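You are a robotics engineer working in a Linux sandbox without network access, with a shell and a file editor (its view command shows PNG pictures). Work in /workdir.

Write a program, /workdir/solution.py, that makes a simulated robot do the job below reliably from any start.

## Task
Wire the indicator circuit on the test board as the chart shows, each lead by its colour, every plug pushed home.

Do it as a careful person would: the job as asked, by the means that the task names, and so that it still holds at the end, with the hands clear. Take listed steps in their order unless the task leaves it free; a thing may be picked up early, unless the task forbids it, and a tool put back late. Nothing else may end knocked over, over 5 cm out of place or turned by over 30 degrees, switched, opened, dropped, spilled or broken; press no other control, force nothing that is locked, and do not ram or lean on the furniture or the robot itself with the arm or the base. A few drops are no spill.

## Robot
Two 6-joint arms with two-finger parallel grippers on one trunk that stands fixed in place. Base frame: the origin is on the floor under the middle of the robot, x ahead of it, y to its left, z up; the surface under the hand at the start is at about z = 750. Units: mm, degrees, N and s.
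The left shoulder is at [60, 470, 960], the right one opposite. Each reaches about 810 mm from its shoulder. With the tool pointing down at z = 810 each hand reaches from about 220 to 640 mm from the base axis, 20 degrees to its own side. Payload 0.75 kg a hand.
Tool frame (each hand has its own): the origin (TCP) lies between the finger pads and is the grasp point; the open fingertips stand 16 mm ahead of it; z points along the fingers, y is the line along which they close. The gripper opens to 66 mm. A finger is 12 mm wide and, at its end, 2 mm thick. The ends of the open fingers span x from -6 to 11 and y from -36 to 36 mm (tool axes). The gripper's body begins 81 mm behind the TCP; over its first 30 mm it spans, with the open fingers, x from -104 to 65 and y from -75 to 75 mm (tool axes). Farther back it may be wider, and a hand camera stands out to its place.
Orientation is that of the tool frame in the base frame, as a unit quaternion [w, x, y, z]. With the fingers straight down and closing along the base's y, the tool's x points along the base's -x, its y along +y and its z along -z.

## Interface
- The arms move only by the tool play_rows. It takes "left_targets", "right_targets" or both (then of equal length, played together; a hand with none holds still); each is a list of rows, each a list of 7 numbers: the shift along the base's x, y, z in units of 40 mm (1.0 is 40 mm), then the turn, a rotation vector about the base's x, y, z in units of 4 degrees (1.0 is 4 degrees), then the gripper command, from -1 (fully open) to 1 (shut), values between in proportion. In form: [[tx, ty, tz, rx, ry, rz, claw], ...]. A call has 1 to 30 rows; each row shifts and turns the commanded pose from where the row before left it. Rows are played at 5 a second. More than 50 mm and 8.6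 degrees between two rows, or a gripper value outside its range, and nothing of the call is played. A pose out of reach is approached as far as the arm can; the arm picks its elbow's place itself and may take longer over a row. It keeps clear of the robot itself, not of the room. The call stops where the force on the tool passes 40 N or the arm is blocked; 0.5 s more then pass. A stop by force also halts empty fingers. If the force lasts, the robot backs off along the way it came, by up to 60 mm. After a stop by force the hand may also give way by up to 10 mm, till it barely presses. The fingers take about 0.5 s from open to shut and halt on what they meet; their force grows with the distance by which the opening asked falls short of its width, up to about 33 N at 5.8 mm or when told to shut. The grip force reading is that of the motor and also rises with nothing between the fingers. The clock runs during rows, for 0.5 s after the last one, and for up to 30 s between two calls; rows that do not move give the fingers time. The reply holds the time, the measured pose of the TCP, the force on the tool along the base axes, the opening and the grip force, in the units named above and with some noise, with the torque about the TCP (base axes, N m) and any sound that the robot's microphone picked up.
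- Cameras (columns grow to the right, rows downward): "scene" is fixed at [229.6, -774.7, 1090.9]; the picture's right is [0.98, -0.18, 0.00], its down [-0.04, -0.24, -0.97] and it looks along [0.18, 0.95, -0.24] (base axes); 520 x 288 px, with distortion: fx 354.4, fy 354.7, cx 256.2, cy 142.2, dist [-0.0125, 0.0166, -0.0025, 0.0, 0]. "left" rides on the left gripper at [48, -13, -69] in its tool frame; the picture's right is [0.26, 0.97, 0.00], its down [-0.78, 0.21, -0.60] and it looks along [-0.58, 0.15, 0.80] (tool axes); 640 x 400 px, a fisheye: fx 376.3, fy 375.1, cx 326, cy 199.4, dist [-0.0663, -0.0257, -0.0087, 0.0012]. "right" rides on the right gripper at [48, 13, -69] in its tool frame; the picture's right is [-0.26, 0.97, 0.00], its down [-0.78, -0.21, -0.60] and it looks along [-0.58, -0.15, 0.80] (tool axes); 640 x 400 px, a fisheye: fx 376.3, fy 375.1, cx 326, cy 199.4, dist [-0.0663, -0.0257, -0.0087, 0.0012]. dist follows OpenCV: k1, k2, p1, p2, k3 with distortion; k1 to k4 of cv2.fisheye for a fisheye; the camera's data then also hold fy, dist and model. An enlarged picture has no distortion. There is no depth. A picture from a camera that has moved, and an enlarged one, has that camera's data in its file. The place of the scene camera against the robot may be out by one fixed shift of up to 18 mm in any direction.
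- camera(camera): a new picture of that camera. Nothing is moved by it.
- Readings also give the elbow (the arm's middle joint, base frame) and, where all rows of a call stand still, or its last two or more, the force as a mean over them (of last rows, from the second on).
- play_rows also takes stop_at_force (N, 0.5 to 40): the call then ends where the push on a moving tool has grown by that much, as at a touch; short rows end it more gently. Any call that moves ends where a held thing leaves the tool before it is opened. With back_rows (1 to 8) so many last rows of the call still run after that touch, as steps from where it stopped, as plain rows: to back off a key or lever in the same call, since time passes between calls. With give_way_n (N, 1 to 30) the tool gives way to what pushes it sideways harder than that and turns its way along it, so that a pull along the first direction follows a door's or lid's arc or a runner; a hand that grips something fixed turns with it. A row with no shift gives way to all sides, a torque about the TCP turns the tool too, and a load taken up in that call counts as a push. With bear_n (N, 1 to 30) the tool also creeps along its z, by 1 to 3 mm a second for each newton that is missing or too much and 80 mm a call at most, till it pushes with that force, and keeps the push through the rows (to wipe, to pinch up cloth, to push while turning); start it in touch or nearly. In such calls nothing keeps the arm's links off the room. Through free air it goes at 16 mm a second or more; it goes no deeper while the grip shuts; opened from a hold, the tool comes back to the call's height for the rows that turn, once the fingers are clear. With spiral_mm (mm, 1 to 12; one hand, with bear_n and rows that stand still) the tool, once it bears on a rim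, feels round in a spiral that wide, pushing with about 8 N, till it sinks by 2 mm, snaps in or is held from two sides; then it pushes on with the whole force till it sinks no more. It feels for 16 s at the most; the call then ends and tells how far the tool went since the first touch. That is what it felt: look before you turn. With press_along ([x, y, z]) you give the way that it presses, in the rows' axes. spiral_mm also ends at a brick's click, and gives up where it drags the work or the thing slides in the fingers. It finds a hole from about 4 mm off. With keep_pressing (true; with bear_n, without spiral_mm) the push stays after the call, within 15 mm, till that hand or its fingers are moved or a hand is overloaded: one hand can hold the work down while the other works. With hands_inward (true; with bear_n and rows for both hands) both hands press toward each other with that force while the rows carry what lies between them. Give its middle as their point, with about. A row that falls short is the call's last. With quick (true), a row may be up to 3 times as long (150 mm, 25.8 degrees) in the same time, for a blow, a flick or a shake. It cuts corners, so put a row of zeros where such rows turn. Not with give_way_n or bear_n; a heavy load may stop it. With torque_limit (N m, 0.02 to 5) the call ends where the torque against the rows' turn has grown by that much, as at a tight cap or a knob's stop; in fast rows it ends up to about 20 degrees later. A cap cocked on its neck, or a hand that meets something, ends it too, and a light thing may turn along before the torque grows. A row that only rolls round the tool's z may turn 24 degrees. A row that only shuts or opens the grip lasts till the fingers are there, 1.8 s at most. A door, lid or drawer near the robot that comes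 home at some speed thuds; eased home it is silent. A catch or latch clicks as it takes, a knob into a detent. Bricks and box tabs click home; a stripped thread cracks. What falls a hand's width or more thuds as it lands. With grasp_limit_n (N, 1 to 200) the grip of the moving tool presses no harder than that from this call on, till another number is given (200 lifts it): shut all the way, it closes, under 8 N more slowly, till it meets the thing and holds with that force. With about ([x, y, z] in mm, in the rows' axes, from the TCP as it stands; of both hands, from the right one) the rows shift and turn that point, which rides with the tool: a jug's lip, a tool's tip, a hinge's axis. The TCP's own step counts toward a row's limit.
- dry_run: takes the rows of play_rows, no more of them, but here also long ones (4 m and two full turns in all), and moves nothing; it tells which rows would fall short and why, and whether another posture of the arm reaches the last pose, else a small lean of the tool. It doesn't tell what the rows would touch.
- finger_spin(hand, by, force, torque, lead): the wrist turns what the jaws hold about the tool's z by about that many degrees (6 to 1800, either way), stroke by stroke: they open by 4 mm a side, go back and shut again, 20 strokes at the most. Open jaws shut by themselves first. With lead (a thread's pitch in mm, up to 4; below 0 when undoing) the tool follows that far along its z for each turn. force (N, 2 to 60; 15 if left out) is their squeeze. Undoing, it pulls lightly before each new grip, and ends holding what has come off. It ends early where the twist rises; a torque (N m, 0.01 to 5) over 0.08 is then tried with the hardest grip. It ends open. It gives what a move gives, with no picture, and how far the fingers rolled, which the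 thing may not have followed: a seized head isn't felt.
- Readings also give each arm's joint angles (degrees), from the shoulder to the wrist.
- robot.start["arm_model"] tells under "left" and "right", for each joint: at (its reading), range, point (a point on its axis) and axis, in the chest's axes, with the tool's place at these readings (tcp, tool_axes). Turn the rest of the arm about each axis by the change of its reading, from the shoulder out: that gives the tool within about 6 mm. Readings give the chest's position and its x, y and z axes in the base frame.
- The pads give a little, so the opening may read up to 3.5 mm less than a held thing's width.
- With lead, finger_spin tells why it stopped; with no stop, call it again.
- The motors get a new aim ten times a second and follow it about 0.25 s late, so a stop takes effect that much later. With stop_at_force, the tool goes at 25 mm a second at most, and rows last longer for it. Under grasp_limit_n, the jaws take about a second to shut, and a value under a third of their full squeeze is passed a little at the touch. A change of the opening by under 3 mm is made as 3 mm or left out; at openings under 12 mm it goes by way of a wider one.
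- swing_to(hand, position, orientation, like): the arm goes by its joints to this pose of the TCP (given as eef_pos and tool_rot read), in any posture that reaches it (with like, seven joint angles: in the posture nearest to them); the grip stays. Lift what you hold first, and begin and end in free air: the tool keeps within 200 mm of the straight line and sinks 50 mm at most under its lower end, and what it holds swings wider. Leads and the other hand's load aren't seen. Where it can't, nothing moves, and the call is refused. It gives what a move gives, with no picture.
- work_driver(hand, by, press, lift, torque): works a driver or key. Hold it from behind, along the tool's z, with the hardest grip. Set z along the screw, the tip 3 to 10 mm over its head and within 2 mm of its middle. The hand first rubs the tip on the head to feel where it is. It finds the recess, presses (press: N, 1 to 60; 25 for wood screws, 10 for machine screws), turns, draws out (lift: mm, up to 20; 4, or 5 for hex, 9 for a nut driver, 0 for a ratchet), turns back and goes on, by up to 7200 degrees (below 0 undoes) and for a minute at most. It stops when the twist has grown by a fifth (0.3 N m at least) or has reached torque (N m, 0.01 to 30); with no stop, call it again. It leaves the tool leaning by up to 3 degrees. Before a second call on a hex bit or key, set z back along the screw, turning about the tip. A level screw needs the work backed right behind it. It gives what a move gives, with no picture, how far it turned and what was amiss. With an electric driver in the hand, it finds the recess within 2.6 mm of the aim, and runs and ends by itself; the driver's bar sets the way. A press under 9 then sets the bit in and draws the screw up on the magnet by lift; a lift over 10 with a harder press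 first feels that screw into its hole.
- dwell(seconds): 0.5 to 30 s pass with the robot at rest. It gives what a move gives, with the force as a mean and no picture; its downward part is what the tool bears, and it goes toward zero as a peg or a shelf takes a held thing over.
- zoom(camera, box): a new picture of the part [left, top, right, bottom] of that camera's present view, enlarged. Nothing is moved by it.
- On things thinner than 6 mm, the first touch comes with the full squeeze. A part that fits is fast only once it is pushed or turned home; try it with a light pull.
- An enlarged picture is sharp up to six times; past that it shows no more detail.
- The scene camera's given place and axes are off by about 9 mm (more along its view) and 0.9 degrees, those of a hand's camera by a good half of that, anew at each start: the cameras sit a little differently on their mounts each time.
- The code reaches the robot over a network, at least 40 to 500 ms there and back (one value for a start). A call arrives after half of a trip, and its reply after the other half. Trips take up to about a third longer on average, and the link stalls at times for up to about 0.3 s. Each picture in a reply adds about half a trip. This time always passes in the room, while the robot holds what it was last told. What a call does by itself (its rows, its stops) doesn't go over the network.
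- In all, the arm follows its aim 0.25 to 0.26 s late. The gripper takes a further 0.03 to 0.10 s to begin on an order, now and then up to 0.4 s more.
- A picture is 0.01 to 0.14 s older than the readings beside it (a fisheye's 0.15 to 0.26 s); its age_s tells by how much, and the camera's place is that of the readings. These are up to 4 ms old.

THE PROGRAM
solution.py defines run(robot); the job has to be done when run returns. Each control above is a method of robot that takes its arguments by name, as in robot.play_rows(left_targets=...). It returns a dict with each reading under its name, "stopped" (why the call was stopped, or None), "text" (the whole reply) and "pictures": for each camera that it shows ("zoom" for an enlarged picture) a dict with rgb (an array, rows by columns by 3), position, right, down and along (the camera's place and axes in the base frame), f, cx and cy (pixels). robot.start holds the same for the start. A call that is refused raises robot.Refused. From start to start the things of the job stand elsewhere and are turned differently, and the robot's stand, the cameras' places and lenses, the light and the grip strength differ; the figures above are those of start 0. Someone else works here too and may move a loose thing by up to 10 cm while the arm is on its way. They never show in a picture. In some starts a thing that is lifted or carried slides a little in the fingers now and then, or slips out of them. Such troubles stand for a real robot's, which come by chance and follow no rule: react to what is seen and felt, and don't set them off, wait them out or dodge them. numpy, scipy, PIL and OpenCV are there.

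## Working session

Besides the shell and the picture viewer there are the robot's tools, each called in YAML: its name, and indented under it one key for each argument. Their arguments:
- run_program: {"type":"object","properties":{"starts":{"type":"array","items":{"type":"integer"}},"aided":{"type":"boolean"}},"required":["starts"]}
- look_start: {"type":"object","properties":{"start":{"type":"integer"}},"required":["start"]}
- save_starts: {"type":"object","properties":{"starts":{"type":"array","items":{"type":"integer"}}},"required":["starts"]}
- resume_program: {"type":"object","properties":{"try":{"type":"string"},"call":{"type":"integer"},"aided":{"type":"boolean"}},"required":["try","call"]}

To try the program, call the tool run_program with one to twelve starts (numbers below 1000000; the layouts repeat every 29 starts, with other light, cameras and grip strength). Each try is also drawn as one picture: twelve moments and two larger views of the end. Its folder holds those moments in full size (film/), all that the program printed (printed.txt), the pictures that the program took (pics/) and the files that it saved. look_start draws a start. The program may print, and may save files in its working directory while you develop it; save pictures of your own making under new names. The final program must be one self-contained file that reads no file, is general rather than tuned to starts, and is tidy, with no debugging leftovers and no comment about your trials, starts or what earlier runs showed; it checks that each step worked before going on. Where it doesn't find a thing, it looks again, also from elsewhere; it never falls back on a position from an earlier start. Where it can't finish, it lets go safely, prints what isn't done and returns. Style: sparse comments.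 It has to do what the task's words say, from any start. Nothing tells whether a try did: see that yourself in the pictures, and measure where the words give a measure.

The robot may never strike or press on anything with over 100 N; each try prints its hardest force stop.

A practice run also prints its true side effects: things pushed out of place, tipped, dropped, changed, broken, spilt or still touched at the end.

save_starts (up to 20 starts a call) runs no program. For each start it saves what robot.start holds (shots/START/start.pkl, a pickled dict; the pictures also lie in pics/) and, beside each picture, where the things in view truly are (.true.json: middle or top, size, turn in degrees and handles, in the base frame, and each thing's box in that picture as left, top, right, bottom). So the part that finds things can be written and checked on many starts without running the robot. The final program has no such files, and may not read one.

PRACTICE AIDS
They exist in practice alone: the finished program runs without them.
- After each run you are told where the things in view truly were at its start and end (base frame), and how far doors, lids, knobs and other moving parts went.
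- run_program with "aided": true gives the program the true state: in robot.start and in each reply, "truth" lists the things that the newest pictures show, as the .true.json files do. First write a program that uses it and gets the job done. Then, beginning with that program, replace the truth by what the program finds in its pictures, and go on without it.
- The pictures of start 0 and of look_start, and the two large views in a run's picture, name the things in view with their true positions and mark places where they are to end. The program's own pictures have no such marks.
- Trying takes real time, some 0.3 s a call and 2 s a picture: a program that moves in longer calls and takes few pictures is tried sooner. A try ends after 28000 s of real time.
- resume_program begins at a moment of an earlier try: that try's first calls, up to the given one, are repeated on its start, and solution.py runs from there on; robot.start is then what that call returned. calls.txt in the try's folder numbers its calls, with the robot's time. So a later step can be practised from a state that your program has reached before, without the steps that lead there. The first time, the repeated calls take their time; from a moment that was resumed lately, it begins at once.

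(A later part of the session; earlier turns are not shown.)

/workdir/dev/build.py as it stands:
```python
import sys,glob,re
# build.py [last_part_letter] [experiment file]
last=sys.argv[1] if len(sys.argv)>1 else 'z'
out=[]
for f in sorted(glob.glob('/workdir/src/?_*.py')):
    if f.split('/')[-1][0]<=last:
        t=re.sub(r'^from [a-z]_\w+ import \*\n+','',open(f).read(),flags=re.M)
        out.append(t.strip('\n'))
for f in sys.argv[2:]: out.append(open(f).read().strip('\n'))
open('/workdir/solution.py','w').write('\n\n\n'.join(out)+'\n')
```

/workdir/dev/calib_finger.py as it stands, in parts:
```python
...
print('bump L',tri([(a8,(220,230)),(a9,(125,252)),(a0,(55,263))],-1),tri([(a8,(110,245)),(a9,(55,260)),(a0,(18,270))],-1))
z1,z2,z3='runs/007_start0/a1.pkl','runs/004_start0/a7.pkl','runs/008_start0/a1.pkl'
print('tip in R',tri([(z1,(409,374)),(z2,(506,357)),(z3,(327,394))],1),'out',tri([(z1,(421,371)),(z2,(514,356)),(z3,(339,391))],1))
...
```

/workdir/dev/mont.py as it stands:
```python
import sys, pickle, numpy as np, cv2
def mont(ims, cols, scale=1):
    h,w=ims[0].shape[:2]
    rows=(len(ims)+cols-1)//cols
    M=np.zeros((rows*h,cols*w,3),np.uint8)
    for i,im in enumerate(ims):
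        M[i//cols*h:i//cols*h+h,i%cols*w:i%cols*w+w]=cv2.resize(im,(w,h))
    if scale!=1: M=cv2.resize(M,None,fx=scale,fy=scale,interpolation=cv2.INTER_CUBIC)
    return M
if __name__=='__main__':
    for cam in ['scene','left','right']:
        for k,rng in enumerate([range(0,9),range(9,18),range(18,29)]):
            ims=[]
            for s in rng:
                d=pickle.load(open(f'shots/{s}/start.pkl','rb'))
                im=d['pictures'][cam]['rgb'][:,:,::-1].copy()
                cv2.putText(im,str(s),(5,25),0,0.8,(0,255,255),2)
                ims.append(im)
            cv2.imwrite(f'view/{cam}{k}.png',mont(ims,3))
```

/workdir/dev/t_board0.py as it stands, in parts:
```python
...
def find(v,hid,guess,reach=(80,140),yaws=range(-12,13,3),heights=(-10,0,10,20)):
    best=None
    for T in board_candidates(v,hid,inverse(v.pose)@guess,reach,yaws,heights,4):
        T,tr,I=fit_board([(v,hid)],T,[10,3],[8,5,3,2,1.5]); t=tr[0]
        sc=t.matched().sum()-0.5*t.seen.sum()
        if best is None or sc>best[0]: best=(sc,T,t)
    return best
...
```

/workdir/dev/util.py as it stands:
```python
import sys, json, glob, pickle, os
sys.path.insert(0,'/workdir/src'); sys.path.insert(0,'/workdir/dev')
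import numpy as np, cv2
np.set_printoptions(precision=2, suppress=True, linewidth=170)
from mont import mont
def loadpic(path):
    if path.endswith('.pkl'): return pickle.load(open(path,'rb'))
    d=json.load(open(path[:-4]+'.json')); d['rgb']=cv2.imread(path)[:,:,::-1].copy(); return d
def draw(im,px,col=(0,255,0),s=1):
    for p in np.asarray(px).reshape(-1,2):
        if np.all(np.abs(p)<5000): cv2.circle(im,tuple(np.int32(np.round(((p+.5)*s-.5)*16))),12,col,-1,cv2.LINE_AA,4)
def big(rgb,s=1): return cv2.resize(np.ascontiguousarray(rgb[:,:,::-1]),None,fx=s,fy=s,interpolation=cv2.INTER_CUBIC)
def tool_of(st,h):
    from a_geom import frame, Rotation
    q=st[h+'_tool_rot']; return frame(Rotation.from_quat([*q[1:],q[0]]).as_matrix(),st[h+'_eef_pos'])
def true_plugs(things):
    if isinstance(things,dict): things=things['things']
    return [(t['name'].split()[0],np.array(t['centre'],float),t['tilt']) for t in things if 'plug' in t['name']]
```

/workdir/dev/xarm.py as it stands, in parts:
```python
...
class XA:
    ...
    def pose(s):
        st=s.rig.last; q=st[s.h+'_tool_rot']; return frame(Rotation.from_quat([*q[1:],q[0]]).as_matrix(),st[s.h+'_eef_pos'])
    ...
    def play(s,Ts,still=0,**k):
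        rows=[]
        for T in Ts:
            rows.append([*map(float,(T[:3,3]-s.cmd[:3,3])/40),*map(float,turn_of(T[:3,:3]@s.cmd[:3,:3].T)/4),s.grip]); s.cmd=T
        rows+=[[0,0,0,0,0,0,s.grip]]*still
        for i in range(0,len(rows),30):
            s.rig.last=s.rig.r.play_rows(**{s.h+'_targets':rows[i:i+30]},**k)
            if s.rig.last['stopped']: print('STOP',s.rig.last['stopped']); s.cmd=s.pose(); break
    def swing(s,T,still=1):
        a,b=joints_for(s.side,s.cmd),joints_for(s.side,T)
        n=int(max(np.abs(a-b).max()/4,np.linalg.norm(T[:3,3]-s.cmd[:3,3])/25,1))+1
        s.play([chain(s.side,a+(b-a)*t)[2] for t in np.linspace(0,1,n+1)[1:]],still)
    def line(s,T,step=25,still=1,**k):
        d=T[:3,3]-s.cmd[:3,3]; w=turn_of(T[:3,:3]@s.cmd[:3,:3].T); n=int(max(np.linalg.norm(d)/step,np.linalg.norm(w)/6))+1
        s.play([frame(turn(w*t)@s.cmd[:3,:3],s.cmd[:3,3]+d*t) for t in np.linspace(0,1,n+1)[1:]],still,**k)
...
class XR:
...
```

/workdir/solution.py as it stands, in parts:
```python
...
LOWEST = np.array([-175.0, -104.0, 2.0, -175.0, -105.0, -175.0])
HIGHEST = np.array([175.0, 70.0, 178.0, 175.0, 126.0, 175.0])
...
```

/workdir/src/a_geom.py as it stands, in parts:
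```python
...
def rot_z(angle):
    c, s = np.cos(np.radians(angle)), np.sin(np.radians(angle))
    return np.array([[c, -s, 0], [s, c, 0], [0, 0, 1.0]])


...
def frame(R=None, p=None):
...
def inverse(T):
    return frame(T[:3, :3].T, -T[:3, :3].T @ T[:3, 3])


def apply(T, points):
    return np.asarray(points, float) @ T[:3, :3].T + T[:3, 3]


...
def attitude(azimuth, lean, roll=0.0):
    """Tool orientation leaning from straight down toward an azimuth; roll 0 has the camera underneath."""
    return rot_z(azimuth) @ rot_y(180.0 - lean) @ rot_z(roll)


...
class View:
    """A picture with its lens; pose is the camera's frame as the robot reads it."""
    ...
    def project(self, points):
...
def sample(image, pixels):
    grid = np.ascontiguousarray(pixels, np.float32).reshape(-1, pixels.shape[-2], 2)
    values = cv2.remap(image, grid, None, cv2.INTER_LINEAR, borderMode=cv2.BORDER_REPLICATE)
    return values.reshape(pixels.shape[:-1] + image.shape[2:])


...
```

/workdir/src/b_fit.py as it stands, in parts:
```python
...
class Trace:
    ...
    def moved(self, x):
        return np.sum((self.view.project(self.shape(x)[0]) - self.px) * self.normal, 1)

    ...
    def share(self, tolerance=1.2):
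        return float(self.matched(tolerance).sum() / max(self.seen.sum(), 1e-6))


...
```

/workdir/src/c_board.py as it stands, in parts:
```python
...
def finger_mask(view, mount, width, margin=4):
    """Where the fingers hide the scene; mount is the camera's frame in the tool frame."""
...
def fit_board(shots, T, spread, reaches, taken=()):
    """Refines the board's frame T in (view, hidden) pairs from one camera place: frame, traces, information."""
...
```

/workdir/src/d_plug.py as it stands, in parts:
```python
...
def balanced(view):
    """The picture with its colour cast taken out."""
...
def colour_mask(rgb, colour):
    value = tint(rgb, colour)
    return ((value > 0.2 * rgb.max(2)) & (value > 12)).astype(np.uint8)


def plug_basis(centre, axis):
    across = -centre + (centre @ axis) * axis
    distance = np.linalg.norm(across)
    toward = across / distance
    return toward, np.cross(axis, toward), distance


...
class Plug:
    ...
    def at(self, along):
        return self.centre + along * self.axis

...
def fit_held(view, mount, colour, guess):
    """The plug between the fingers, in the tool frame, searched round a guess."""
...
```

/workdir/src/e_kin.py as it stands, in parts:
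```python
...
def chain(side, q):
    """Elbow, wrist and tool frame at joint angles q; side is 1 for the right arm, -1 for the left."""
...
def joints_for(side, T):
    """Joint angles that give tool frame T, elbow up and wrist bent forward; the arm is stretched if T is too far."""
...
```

```bash
cd /workdir && cat > dev/cal6.py <<'E'
from util import *; from e_kin import *; from t_board0 import find
from scipy.optimize import least_squares
M0=np.array([[-0.2551, -0.7758, -0.5771, 51.9976], [0.9669, -0.2031, -0.1544, 14.9558], [0.0026, -0.5974, 0.802, -78.7223], [0.0, 0.0, 0.0, 1.0]])
R=[]; run=sorted(glob.glob('runs/*/c00.pkl'))[-1][:-7]
for f in sorted(glob.glob(run+'c??.pkl')):
    d=loadpic(f); v=View(d); z=View(loadpic(f[:-4]+'z.pkl')); shots=[(u,finger_mask(u,M0,11)) for u in (v,z)]
    v.pose=tool_of(d['state'],'right')@M0
    T=find(v,shots[0][1],frame(None,[524,-40,797]),(20,20),(-4,0,4),(-10,0,10))[1]
    T,tr,I=fit_board(shots,T,[5,2],[5,4,3,2,1.5,1.2,1.2])
    held,_=fit_held(z,M0,'red',Plug([-3.6,.3,9.9],[.76,0,.65]))
    c=[p for p in true_plugs(d['truth']) if p[0]=='red' and p[1][2]>800]
    if min(t.share() for t in tr)>.7 and c: R.append((T,held.moved(inverse(M0)),c[0][1],f))
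print(len(R))
def res(x): return np.concatenate([apply(frame(rot_z(x[3]),x[:3])@inverse(frame(T[:3,:3],T[:3,3]*x[4])),x[5:8])-c for T,h,c,f in R])
P=np.array([h.at(2) for T,h,c,f in R]); print('vision mid',P.mean(0),P.std(0),np.mean([h.axis for T,h,c,f in R],0))
o=least_squares(res,[524,-30,792,0,1,*P.mean(0)]); sd=np.sqrt(np.diag(np.linalg.inv(o.jac.T@o.jac)))*o.fun.std()
np.set_printoptions(precision=4); print(o.x,sd,o.fun.reshape(-1,3).std(0)); pickle.dump(R,open('dev/R.pkl','wb'))
E
python3 dev/cal6.py
```

```text
13
vision mid [  0.17  -7.72 107.52] [0.35 1.01 0.95] [-0.19 -0.98  0.09]
[522.7306 -27.8776 824.6488   0.1865   0.9893  -7.9174 -38.9133 111.7845] [ 0.8611  1.0632 19.4776  0.2728  0.0032  4.4987 18.8796  1.6425] [0.9462 0.5825 0.9234]
```

```bash
cd /workdir && cat > dev/cal7.py <<'E'
from util import *; from e_kin import *; from t_board0 import find
from scipy.optimize import least_squares
M0=np.array([[-0.2551, -0.7758, -0.5771, 51.9976], [0.9669, -0.2031, -0.1544, 14.9558], [0.0026, -0.5974, 0.802, -78.7223], [0.0, 0.0, 0.0, 1.0]])
run=sorted(glob.glob('runs/*/c00.pkl'))[-1][:-7]; ims=[]; R=[]
for f in sorted(glob.glob(run+'c??.pkl')):
    d=loadpic(f); v=View(d); z=View(loadpic(f[:-4]+'z.pkl')); shots=[(u,finger_mask(u,M0,11)) for u in (v,z)]
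    v.pose=tool_of(d['state'],'right')@M0
    T=find(v,shots[0][1],frame(None,[524,-40,797]),(20,20),(-4,0,4),(-10,0,10))[1]
    T,tr,I=fit_board(shots,T,[5,2],[5,4,3,2,1.5,1.2,1.2]); Ts=[T]+[fit_board([s],T,[5,2],[2,1.5,1.2,1.2,1.2])[0] for s in shots]
    c=[p for p in true_plugs(d['truth']) if p[0]=='red' and p[1][2]>800]
    print(f[-7:-4],[round(t.share(),2) for t in tr],*[(apply(inverse(t),[0,-7.7,107.5])*.99+[523,-30,793]-c[0][1]).round(1) if c else 0 for t in Ts])
    if len(ims)<6 and int(f[-6:-4])%4==1:
        im=big(z.rgb); draw(im,tr[1].px); ims.append(im)
cv2.imwrite('view/a.png',mont(ims,3))
E
python3 dev/cal7.py | sed 's/  */ /g'
```

```text
c00 [0.63, 0.75] [-0.6 0.4 2.1] [-1.2 0.6 2.8] [-0.7 0.4 2. ]
c01 [0.83, 0.94] [-1.3 0.4 1.7] [-1.3 0.5 1.7] [-2.1 0.1 2.3]
c02 [0.9, 0.64] [-0.4 -1.3 2. ] [-0.2 -1.3 2. ] [-0.2 -0.5 1.6]
c03 [0.6, 0.65] [-0.8 -0.1 1.6] [-0.9 0. 1.7] [-0.9 -0.1 1.8]
c04 [0.78, 0.91] [-1.4 0.2 2.5] [-1.3 0.2 2.5] [-1.4 0.3 2.4]
c05 [0.88, 0.95] [-1.4 -0.3 1.7] [-1.7 0.1 2. ] [-1.3 -0.1 1.6]
c06 [0.56, 0.65] [-1.7 2.1 1.6] [-1.6 1.7 1.9] [-1.6 2.2 1.6]
c07 [0.77, 0.79] [-1.4 0.6 2.4] [-1.8 0.7 2.7] [-1.6 0.4 2.3]
c08 [0.86, 0.59] [-2.5 -1.4 1.7] [-2.4 -1.4 1.8] [-2.3 -0.8 1.3]
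c09 [0.6, 0.63] [-1.7 3.3 1.9] [-1.5 3. 1.9] [-1.7 2.9 1.8]
c10 [0.89, 0.76] [-3.3 0.9 1.6] [-3. 1. 1.6] [-2.9 1.2 1.5]
c11 [0.91, 0.93] [-3.1 -0.5 1. ] [-3.2 -0.5 0.9] [-2.7 -0.7 0.7]
c12 [0.91, 0.07] [-1.1 -0.8 1.4] [-1. -0.8 1.4] [-1.5 0.5 1.9]
c13 [0.54, 0.75] [-1.9 2.9 0.4] [-1.8 2.5 0.4] [-1.8 2.8 0.3]
c14 [0.7, 0.69] [-3.1 1.2 0.6] [-3.1 1.3 0.6] [-2.9 1. 0.2]
c15 [0.91, 0.94] [-3.4 -1.7 0.5] [-3.5 -1.5 0.7] [-2.9 -1.4 0.1]
c16 [0.63, 0.12] [-2.9 4.2 3. ] [-2.8 3.8 2.8] [-2.6 4. 3. ]
c17 [0.82, 0.78] [-4.4 0.9 -0. ] [-4.4 0.8 -0.1] [-4.2 1. -0.2]
c18 [0.93, 0.89] [-3.3 -2.4 -0.2] [-3.3 -2.5 -0.2] [-2.9 -2. -0.6]
c19 [0.7, 0.89] [-4.1 1.8 0.5] [-4.2 1.8 0.6] [-5.6 1.3 0.8]
c20 [0.92, 0.91] [-4.1 -1.1 0.4] [-4.2 -1. 0.4] [-3.6 -1.1 0.1]
c21 [0.92, 0.95] [-3.5 -2.3 0.4] [-3.6 -2.4 0.4] [-2.9 -2. -0.2]
c22 [0.91, 0.94] [-4.1 -0.4 -0.3] [-4.2 -0.4 -0.3] [-5.4 -0.1 -0.1]
c23 [0.89, 0.97] [-2.8 -2.7 0.1] [-3.1 -2.7 0.2] [-2.2 -2.3 -0.4]
```

View /workdir/view/a.png

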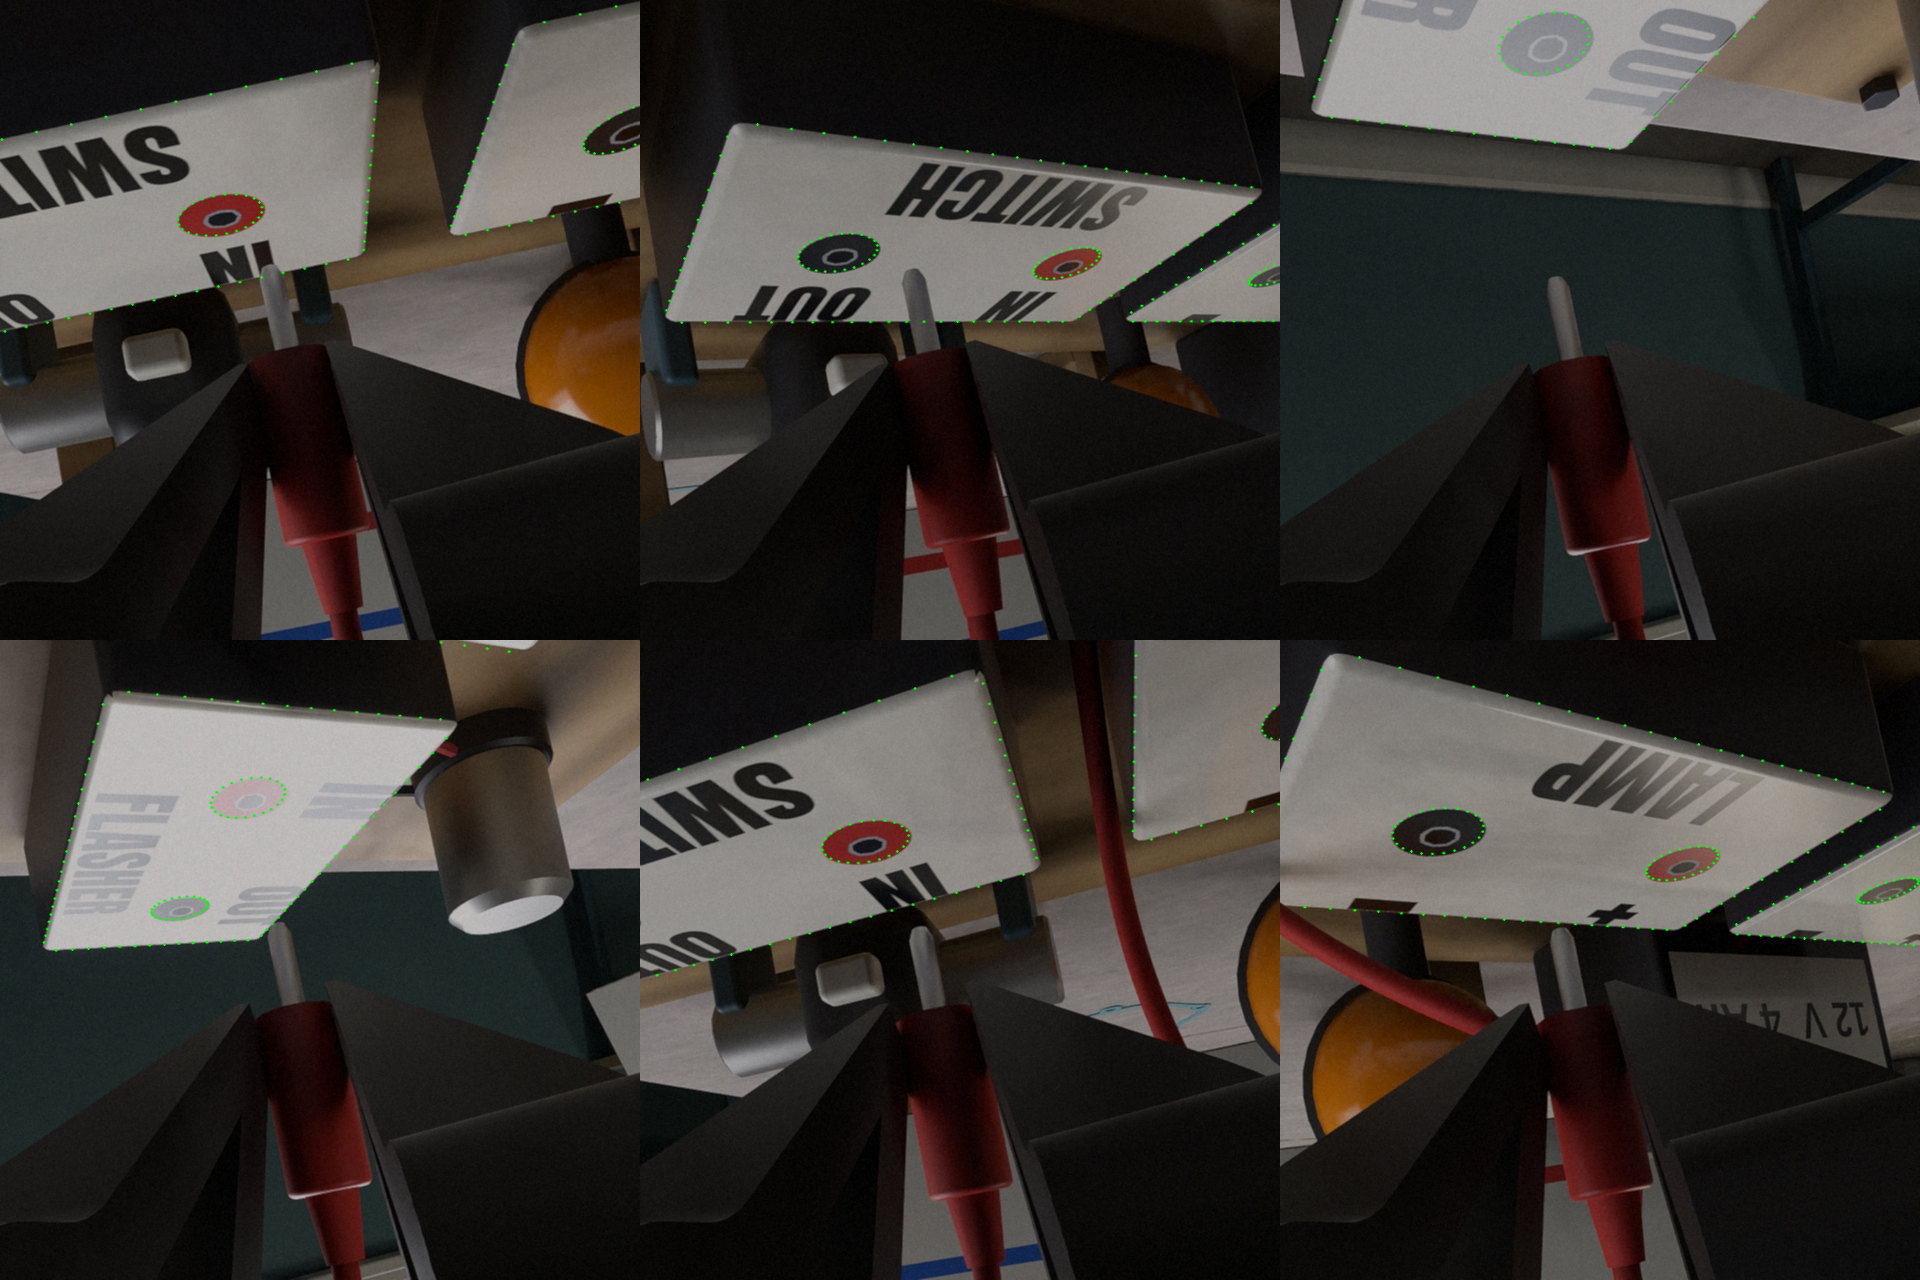

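```bash
cd /workdir && sed -i 's/^TOP_WIDTH, TOP_DEPTH, TOP_PLATE, PITCH, PAIR, RING = .*/TOP_WIDTH, TOP_DEPTH, TOP_PLATE, PITCH, PAIR, RING = 95.0, 57.0, 1.1, 112.0, 48.0, 6.6/; s/^SOCKET_HEIGHT = .*/SOCKET_HEIGHT = 793.0/' src/c_board.py && ls runs/007_start0/*.pkl | tr '\n' ' ' && cat > dev/cal8.py <<'E'
from util import *; from e_kin import *; from t_board0 import find
from scipy.optimize import least_squares
M0=np.array([[-0.2551, -0.7758, -0.5771, 51.9976], [0.9669, -0.2031, -0.1544, 14.9558], [0.0026, -0.5974, 0.802, -78.7223], [0.0, 0.0, 0.0, 1.0]])
# rectified side view of the held plug: distance along the axis vs radius
ims=[]
for f in ['runs/008_start0/a1.pkl','runs/014_start0/c09z.pkl','runs/014_start0/c13z.pkl']:
    z=View(loadpic(f)); p,_=fit_held(z,M0,'red',Plug([-3.6,.3,9.9],[.76,0,.65])); c=p.moved(inverse(M0)); print(p.centre,p.axis,c.centre)
    t,aside,dist=plug_basis(c.centre,c.axis); u,w=np.meshgrid(np.arange(-32,32,.04),np.arange(-8,8,.04))
    im=sample(z.rgb,z.project(c.centre+u[...,None]*c.axis+w[...,None]*aside)); im=big(np.uint8((im/255.)**.5*255))
    for k in range(-30,31,1): cv2.line(im,(int((k+32)/.04),0),(int((k+32)/.04),25 if k%5==0 else 10),(0,255,0))
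    for k in range(-30,31,10): cv2.putText(im,str(k),(int((k+32)/.04)-10,45),0,.6,(0,255,0),1)
    for k in range(-7,8): 
        for x0 in (150,1300): cv2.line(im,(x0,int((k+8)/.04)),(x0+(30 if k%2==0 else 12),int((k+8)/.04)),(0,255,0))
    ims.append(im)
cv2.imwrite('view/a.png',np.vstack(ims))
E
python3 dev/cal8.py
```

```text
runs/007_start0/a0.pkl runs/007_start0/a1.pkl runs/007_start0/a2.pkl runs/007_start0/a3.pkl runs/007_start0/a4.pkl runs/007_start0/a5.pkl [-4.27 -0.36 12.35] [ 0.77 -0.03  0.63] [ -0.22  -7.65 107.88]
[-4.87  0.3   9.78] [0.74 0.02 0.67] [  0.57  -5.77 106.06]
[-5.85  0.23 10.08] [0.75 0.01 0.66] [  0.75  -5.18 106.88]
```

View /workdir/view/a.png

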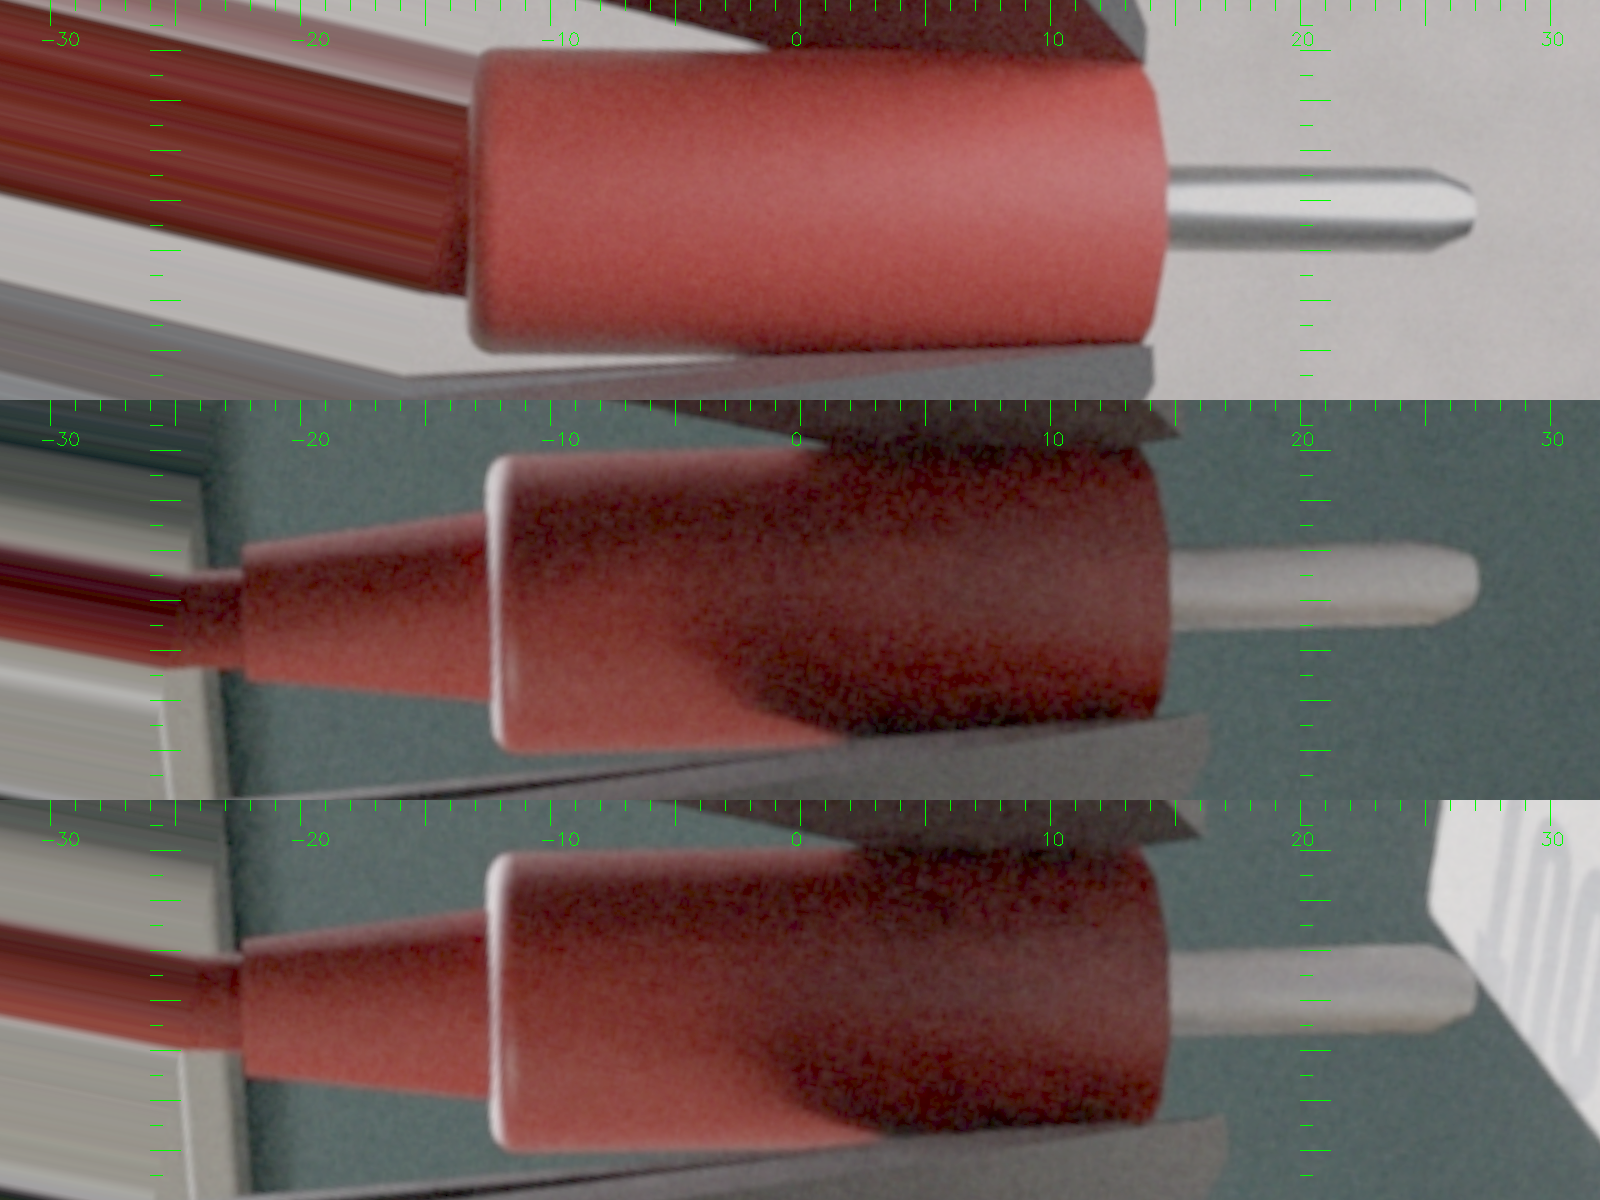

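```bash
cd /workdir && cat > dev/e11.py <<'E'
def run(robot):
    x=XR(robot); log=[]
    for a in (x.R,x.L):
        T=frame(attitude(a.side*15,50),[470,-a.side*130,930]); a.swing(T,2); q=joints_for(a.side,T); d=np.array([1,1,-1,1,-1,1.])
        for st in [.5]*10+[-.5]*14+[.5]*12+[0]*4+[-.25]*4:
            q=q+st*d; a.play([chain(a.side,q)[2]],1 if st else 10); log.append((a.h,q.copy(),joints_for(a.side,a.pose()),a.q()))
        a.swing(frame(attitude(0,0),[260,-a.side*330,1050]))
    pickle.dump(log,open('log.pkl','wb'))
E
python3 dev/build.py e dev/xarm.py dev/e11.py; cat > dev/plot.py <<'E'
import numpy as np, cv2
def plot(series,w=330,h=260,title=''):
    im=np.full((h,w,3),255,np.uint8); X=np.concatenate([s[0] for s in series]); Y=np.concatenate([s[1] for s in series])
    x0,x1,y0,y1=X.min(),X.max()+1e-6,Y.min(),Y.max()+1e-6
    for k,(x,y) in enumerate(series):
        p=np.int32(np.stack([15+(np.array(x)-x0)/(x1-x0)*(w-30),h-15-(np.array(y)-y0)/(y1-y0)*(h-40)],1)); c=[(0,0,220),(0,150,0),(220,0,0),(0,150,200),(150,0,150),(0,0,0)][k%6]
        cv2.polylines(im,[p],False,c,1,cv2.LINE_AA)
        for q in p: cv2.circle(im,tuple(q),2,c,-1)
    cv2.putText(im,f'{title} x{x0:.1f}..{x1:.1f} y{y0:.1f}..{y1:.1f}',(3,14),0,.45,(0,0,0),1); return im
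E
```

```text
(no output)
```

run_program:
  starts: [2,5]

```text
start 2: the program ran to its end; ended at 116 s after 92 calls; force stops 0; side effects: none; picture: runs/015_start2/film.png
truly, at the start (base frame, mm): red lead middle [462.0, 187.0, 753.0]; red plug middle [481.0, 375.0, 756.0], turned -9.0 degrees; red plug middle [400.0, 26.0, 756.0], turned -20.0 degrees; yellow lead middle [276.0, 63.0, 753.0]; yellow plug middle [266.0, 242.0, 756.0], turned 6.0 degrees; yellow plug middle [257.0, -116.0, 756.0], turned -9.0 degrees; blue lead middle [398.0, 96.0, 753.0]; blue plug middle [379.0, 275.0, 756.0], turned 9.0 degrees; blue plug middle [387.0, -83.0, 756.0], turned -7.0 degrees; green lead middle [350.0, 131.0, 753.0]; green plug middle [335.0, 309.0, 756.0], turned 9.0 degrees; green plug middle [336.0, -49.0, 756.0], turned -7.0 degrees
truly, at the end (base frame, mm): red lead middle [462.0, 187.0, 753.0]; red plug middle [481.0, 375.0, 756.0], turned -9.0 degrees; red plug middle [400.0, 26.0, 756.0], turned -20.0 degrees; yellow lead middle [276.0, 63.0, 753.0]; yellow plug middle [266.0, 242.0, 756.0], turned 6.0 degrees; yellow plug middle [257.0, -116.0, 756.0], turned -9.0 degrees; blue lead middle [398.0, 96.0, 753.0]; blue plug middle [379.0, 275.0, 756.0], turned 9.0 degrees; blue plug middle [387.0, -83.0, 756.0], turned -7.0 degrees; green lead middle [350.0, 131.0, 753.0]; green plug middle [335.0, 309.0, 756.0], turned 9.0 degrees; green plug middle [336.0, -49.0, 756.0], turned -7.0 degrees

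start 5: the program ran to its end; ended at 120 s after 92 calls; force stops 0; side effects: none; picture: runs/015_start5/film.png
truly, at the start (base frame, mm): red lead middle [454.0, 7.0, 754.0]; red plug middle [453.0, 190.0, 756.0], turned 2.0 degrees; red plug middle [456.0, -168.0, 756.0], turned 0.0 degrees; yellow lead middle [344.0, -8.0, 753.0]; yellow plug middle [374.0, 168.0, 756.0], turned -6.0 degrees; yellow plug middle [287.0, -178.0, 756.0], turned -20.0 degrees; blue lead middle [433.0, -79.0, 753.0]; blue plug middle [469.0, 95.0, 756.0], turned -4.0 degrees; blue plug middle [402.0, -256.0, 756.0], turned -17.0 degrees; green lead middle [342.0, -18.0, 754.0]; green plug middle [299.0, 160.0, 756.0], turned -177.0 degrees; green plug middle [357.0, -197.0, 756.0], turned -177.0 degrees
truly, at the end (base frame, mm): red lead middle [454.0, 7.0, 754.0]; red plug middle [453.0, 190.0, 756.0], turned 2.0 degrees; red plug middle [456.0, -168.0, 756.0], turned 0.0 degrees; yellow lead middle [344.0, -8.0, 753.0]; yellow plug middle [374.0, 168.0, 756.0], turned -6.0 degrees; yellow plug middle [287.0, -178.0, 756.0], turned -20.0 degrees; blue lead middle [433.0, -79.0, 753.0]; blue plug middle [469.0, 95.0, 756.0], turned -4.0 degrees; blue plug middle [402.0, -256.0, 756.0], turned -17.0 degrees; green lead middle [342.0, -18.0, 754.0]; green plug middle [299.0, 160.0, 756.0], turned -177.0 degrees; green plug middle [357.0, -197.0, 756.0], turned -177.0 degrees
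```

```bash
cd /workdir && cat > dev/hyst.py <<'E'
from util import *; from plot import plot
ims=[]
for f in sorted(glob.glob('runs/*/log.pkl'))[-2:]:
    log=pickle.load(open(f,'rb'))
    for h in ('right','left'):
        C=np.array([l[1] for l in log if l[0]==h]); Q=np.array([l[2] for l in log if l[0]==h])
        ims+=[plot([(np.arange(len(C)),C[:,j]-C[0,j]),(np.arange(len(C)),Q[:,j]-C[0,j])],title=f'{h[0]}{j}') for j in range(6)]
cv2.imwrite('view/a.png',mont(ims,6))
E
python3 dev/hyst.py
```

```text
(no output)
```

View /workdir/view/a.png

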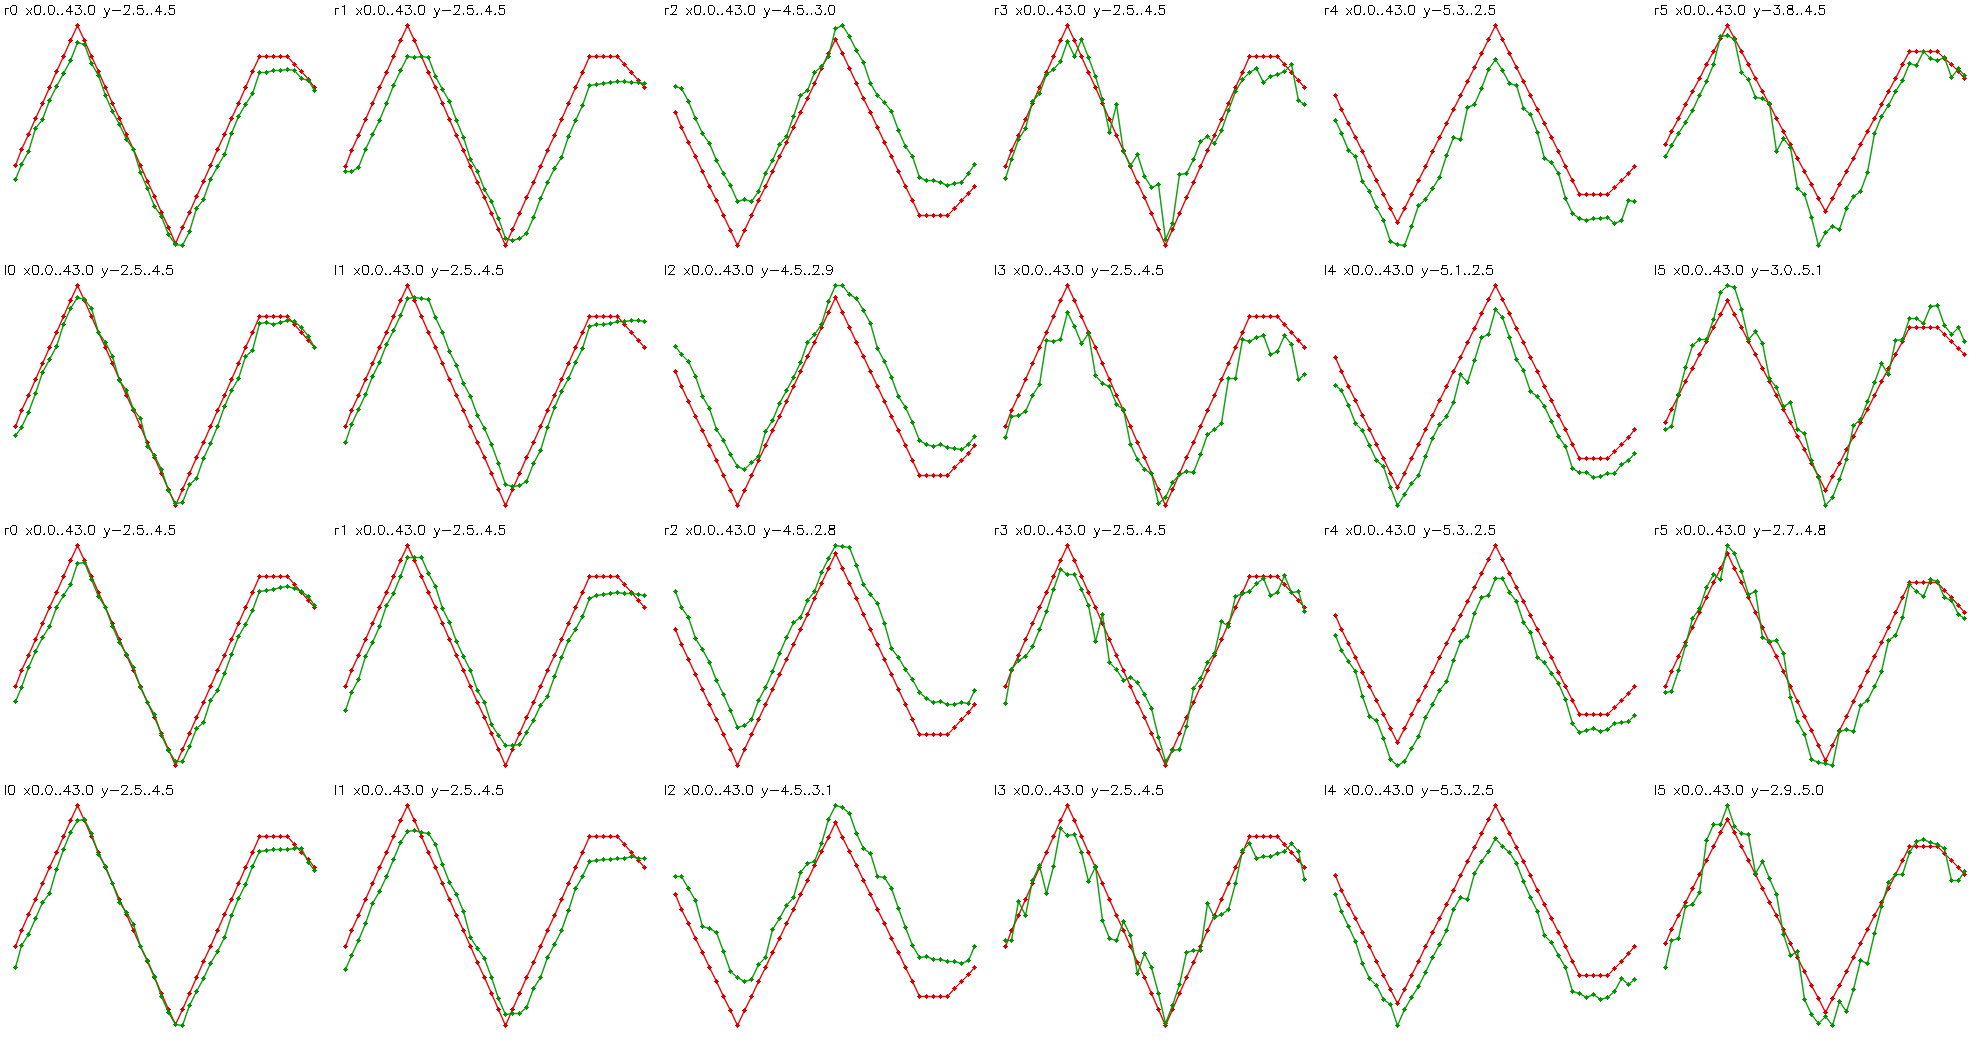

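```bash
cd /workdir
cat > dev/reach.py <<'E'
from util import *; from e_kin import *
def ok(s,T):
    q=joints_for(s,T); return np.all(q>LOWEST+4) and np.all(q<HIGHEST-4) and q[2]>28 and q[4]>12
print('pick, right arm, rows x, cols y from -400 to 300 step 25; digit=max lean/10 feasible incl. hover 70')
for az in (-110,-90,-70,90):
  print('az',az)
  for x in range(260,520,50):
    o=''
    for y in range(-400,301,25):
        f=[l for l in (26,30,34,38,42) if all(ok(1,frame(attitude(az,l,180),[x,y,765+h])) for h in (0,70))]
        o+=' ..' if not f else (' ##' if 38 in f else f' {f[-1]}')
    print(x,o)
print('insert: least |az| feasible, y from -350 to 200 step 25')
for lean in (46,52,60):
    o=''
    for y in range(-350,201,25):
        f=[a for a in sorted(range(-30,71,5),key=abs) if all(ok(1,frame(attitude(a,lean),[523-b,y,815+h])) for b,h in ((0,0),(0,45),(50,50)))]
        o+=f' {y}:{f[0] if f else "-"}'
    print(lean,o)
E
python3 dev/reach.py
```

```text
pick, right arm, rows x, cols y from -400 to 300 step 25; digit=max lean/10 feasible incl. hover 70
az -110
260  ## ## ## ## ## ## ## ## ## ## ## ## ## ## 34 26 .. .. .. .. .. .. .. .. .. .. .. .. ..
310  ## ## ## ## ## ## ## ## ## ## ## ## ## 34 26 .. .. .. .. .. .. .. .. .. .. .. .. .. ..
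360  ## ## ## ## ## ## ## ## ## ## ## ## 30 26 .. .. .. .. .. .. .. .. .. .. .. .. .. .. ..
410  ## ## ## ## ## ## ## ## ## ## 34 30 .. .. .. .. .. .. .. .. .. .. .. .. .. .. .. .. ..
460  ## ## ## ## ## ## ## ## 34 30 .. .. .. .. .. .. .. .. .. .. .. .. .. .. .. .. .. .. ..
510  ## ## ## ## ## 34 30 26 .. .. .. .. .. .. .. .. .. .. .. .. .. .. .. .. .. .. .. .. ..
az -90
260  ## ## ## ## ## ## ## ## ## ## ## ## ## ## ## 30 .. .. .. .. .. .. .. .. .. .. .. .. ..
310  ## ## ## ## ## ## ## ## ## ## ## ## ## ## 30 .. .. .. .. .. .. .. .. .. .. .. .. .. ..
360  ## ## ## ## ## ## ## ## ## ## ## ## ## 30 .. .. .. .. .. .. .. .. .. .. .. .. .. .. ..
410  ## ## ## ## ## ## ## ## ## ## ## 34 26 .. .. .. .. .. .. .. .. .. .. .. .. .. .. .. ..
460  ## ## ## ## ## ## ## ## ## ## 30 .. .. .. .. .. .. .. .. .. .. .. .. .. .. .. .. .. ..
510  ## ## ## ## ## ## ## 34 30 .. .. .. .. .. .. .. .. .. .. .. .. .. .. .. .. .. .. .. ..
az -70
260  ## ## ## ## ## ## ## ## ## ## ## ## ## ## ## 34 26 .. .. .. .. .. .. .. .. .. .. .. ..
310  ## ## ## ## ## ## ## ## ## ## ## ## ## ## ## 30 .. .. .. .. .. .. .. .. .. .. .. .. ..
360  ## ## ## ## ## ## ## ## ## ## ## ## ## ## 30 .. .. .. .. .. .. .. .. .. .. .. .. .. ..
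410  ## ## ## ## ## ## ## ## ## ## ## ## ## 30 .. .. .. .. .. .. .. .. .. .. .. .. .. .. ..
460  ## ## ## ## ## ## ## ## ## ## ## 34 26 .. .. .. .. .. .. .. .. .. .. .. .. .. .. .. ..
510  ## ## ## ## ## ## ## ## ## ## 26 .. .. .. .. .. .. .. .. .. .. .. .. .. .. .. .. .. ..
az 90
260  ## ## ## ## ## ## ## ## ## ## ## ## ## ## ## ## ## ## ## ## ## ## ## ## 42 .. .. .. ..
310  ## ## ## ## ## ## ## ## ## ## ## ## ## ## ## ## ## ## ## ## ## ## ## ## .. .. .. .. ..
360  ## ## ## ## ## ## ## ## ## ## ## ## ## ## ## ## ## ## ## ## ## ## 42 .. .. .. .. .. ..
410  ## ## ## ## ## ## ## ## ## ## ## ## ## ## ## ## ## ## ## ## ## .. .. .. .. .. .. .. ..
460  ## ## ## ## ## ## ## ## ## ## ## ## ## ## ## ## ## ## ## 42 .. .. .. .. .. .. .. .. ..
510  ## ## ## ## ## ## ## ## ## ## ## ## ## ## ## ## ## .. .. .. .. .. .. .. .. .. .. .. ..
insert: least |az| feasible, y from -350 to 200 step 25
46  -350:0 -325:0 -300:0 -275:0 -250:0 -225:0 -200:0 -175:0 -150:0 -125:0 -100:0 -75:0 -50:0 -25:0 0:0 25:5 50:15 75:25 100:- 125:- 150:- 175:- 200:-
52  -350:0 -325:0 -300:0 -275:0 -250:0 -225:0 -200:0 -175:0 -150:0 -125:0 -100:0 -75:0 -50:0 -25:0 0:0 25:0 50:10 75:20 100:40 125:- 150:- 175:- 200:-
60  -350:0 -325:0 -300:0 -275:0 -250:0 -225:0 -200:0 -175:0 -150:0 -125:0 -100:0 -75:0 -50:0 -25:0 0:0 25:0 50:10 75:20 100:30 125:- 150:- 175:- 200:-
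```

```bash
cd /workdir && cat > dev/env.py <<'E'
from util import *; from e_kin import *
D=pickle.load(open('dev/D2.pkl','rb')); ims=[]
boxes=[(-45,115,-240,240,-43,-28),(-28.5,28.5,120.5,215.5,-28,0),(40,105,120,216,-28,35),(45,100,30,82,-28,60),(42,100,-110,0,-28,40),(55,90,-185,-150,-28,20)]
def box(im,v,T,b,s):
    for ax in range(3):
        o=[i for i in range(3) if i!=ax]
        for i in (0,1):
            for j in (0,1):
                P=np.zeros((20,3)); P[:,ax]=np.linspace(b[2*ax],b[2*ax+1],20); P[:,o[0]]=b[2*o[0]+i]; P[:,o[1]]=b[2*o[1]+j]
                cv2.polylines(im,[np.int32((v.project(apply(T,P))+.5)*s)],False,(0,255,0),1,cv2.LINE_AA)
for s,n in ((4,'r05'),(4,'r13'),(3,'l05'),(3,'l12')):
    d=[d for d in D if d['s']==s and n in d['f']][0]; v=View(loadpic(d['f'])); T=frame(d['T'][:3,:3],d['T'][:3,3]*112/105); im=big(v.rgb,1.5)
    for b in boxes: box(im,v,T,b,1.5)
    ims.append(im)
cv2.imwrite('view/a.png',mont(ims,2))
# chart: triangulate the dots
for s in (0,1,3,4,14):
    rays={}
    for d in D:
        if d['s']!=s or int(d['f'][-6:-4]) not in (8,9,10,11): continue
        v=View(loadpic(d['f'])); C=inverse(frame(d['T'][:3,:3],d['T'][:3,3]*112/105)); rgb=balanced(v)
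        for c in ('blue','green'):
            dep=cv2.distanceTransform(colour_mask(rgb,c),cv2.DIST_L2,5); dep[:220]=0
            for u,w in np.argwhere((dep>=cv2.dilate(dep,np.ones((21,21))))&(dep>7))[:,::-1]:
                r=C[:3,:3]@v.rays(np.array([u,w],float)); y=(C[:3,3]+r*(210-C[0,3])/r[0])[1]
                rays.setdefault((c,y>(-30 if c=='blue' else 65)),[]).append((C[:3,3],r))
    o=[]
    for k,R in sorted(rays.items()):
        if len(R)>2:
            A=sum(np.eye(3)-np.outer(r,r) for p,r in R); b=sum((np.eye(3)-np.outer(r,r))@p for p,r in R); o.append(f'{k[0]}{int(k[1])} {np.linalg.solve(A,b).round(0)}')
    print(s,*o)
E
python3 dev/env.py
```

```text
0 blue0 [-119. -142.   93.] blue1 [182.  71. 156.] green0 [181.  29. 156.] green1 [187. 129. 157.]
1 blue0 [ -90. -141.  102.] blue1 [183.  71. 156.] green0 [182.  28. 155.] green1 [188. 129. 156.]
3 blue1 [183.  71. 156.] green0 [182.  28. 156.] green1 [183. 129. 156.]
4 blue0 [ -34. -138.  110.] blue1 [183.  71. 156.] green0 [183.  28. 156.] green1 [182. 128. 156.]
14 blue0 [ -86. -150.   84.] blue1 [181.  71. 157.] green0 [180.  28. 156.]
```

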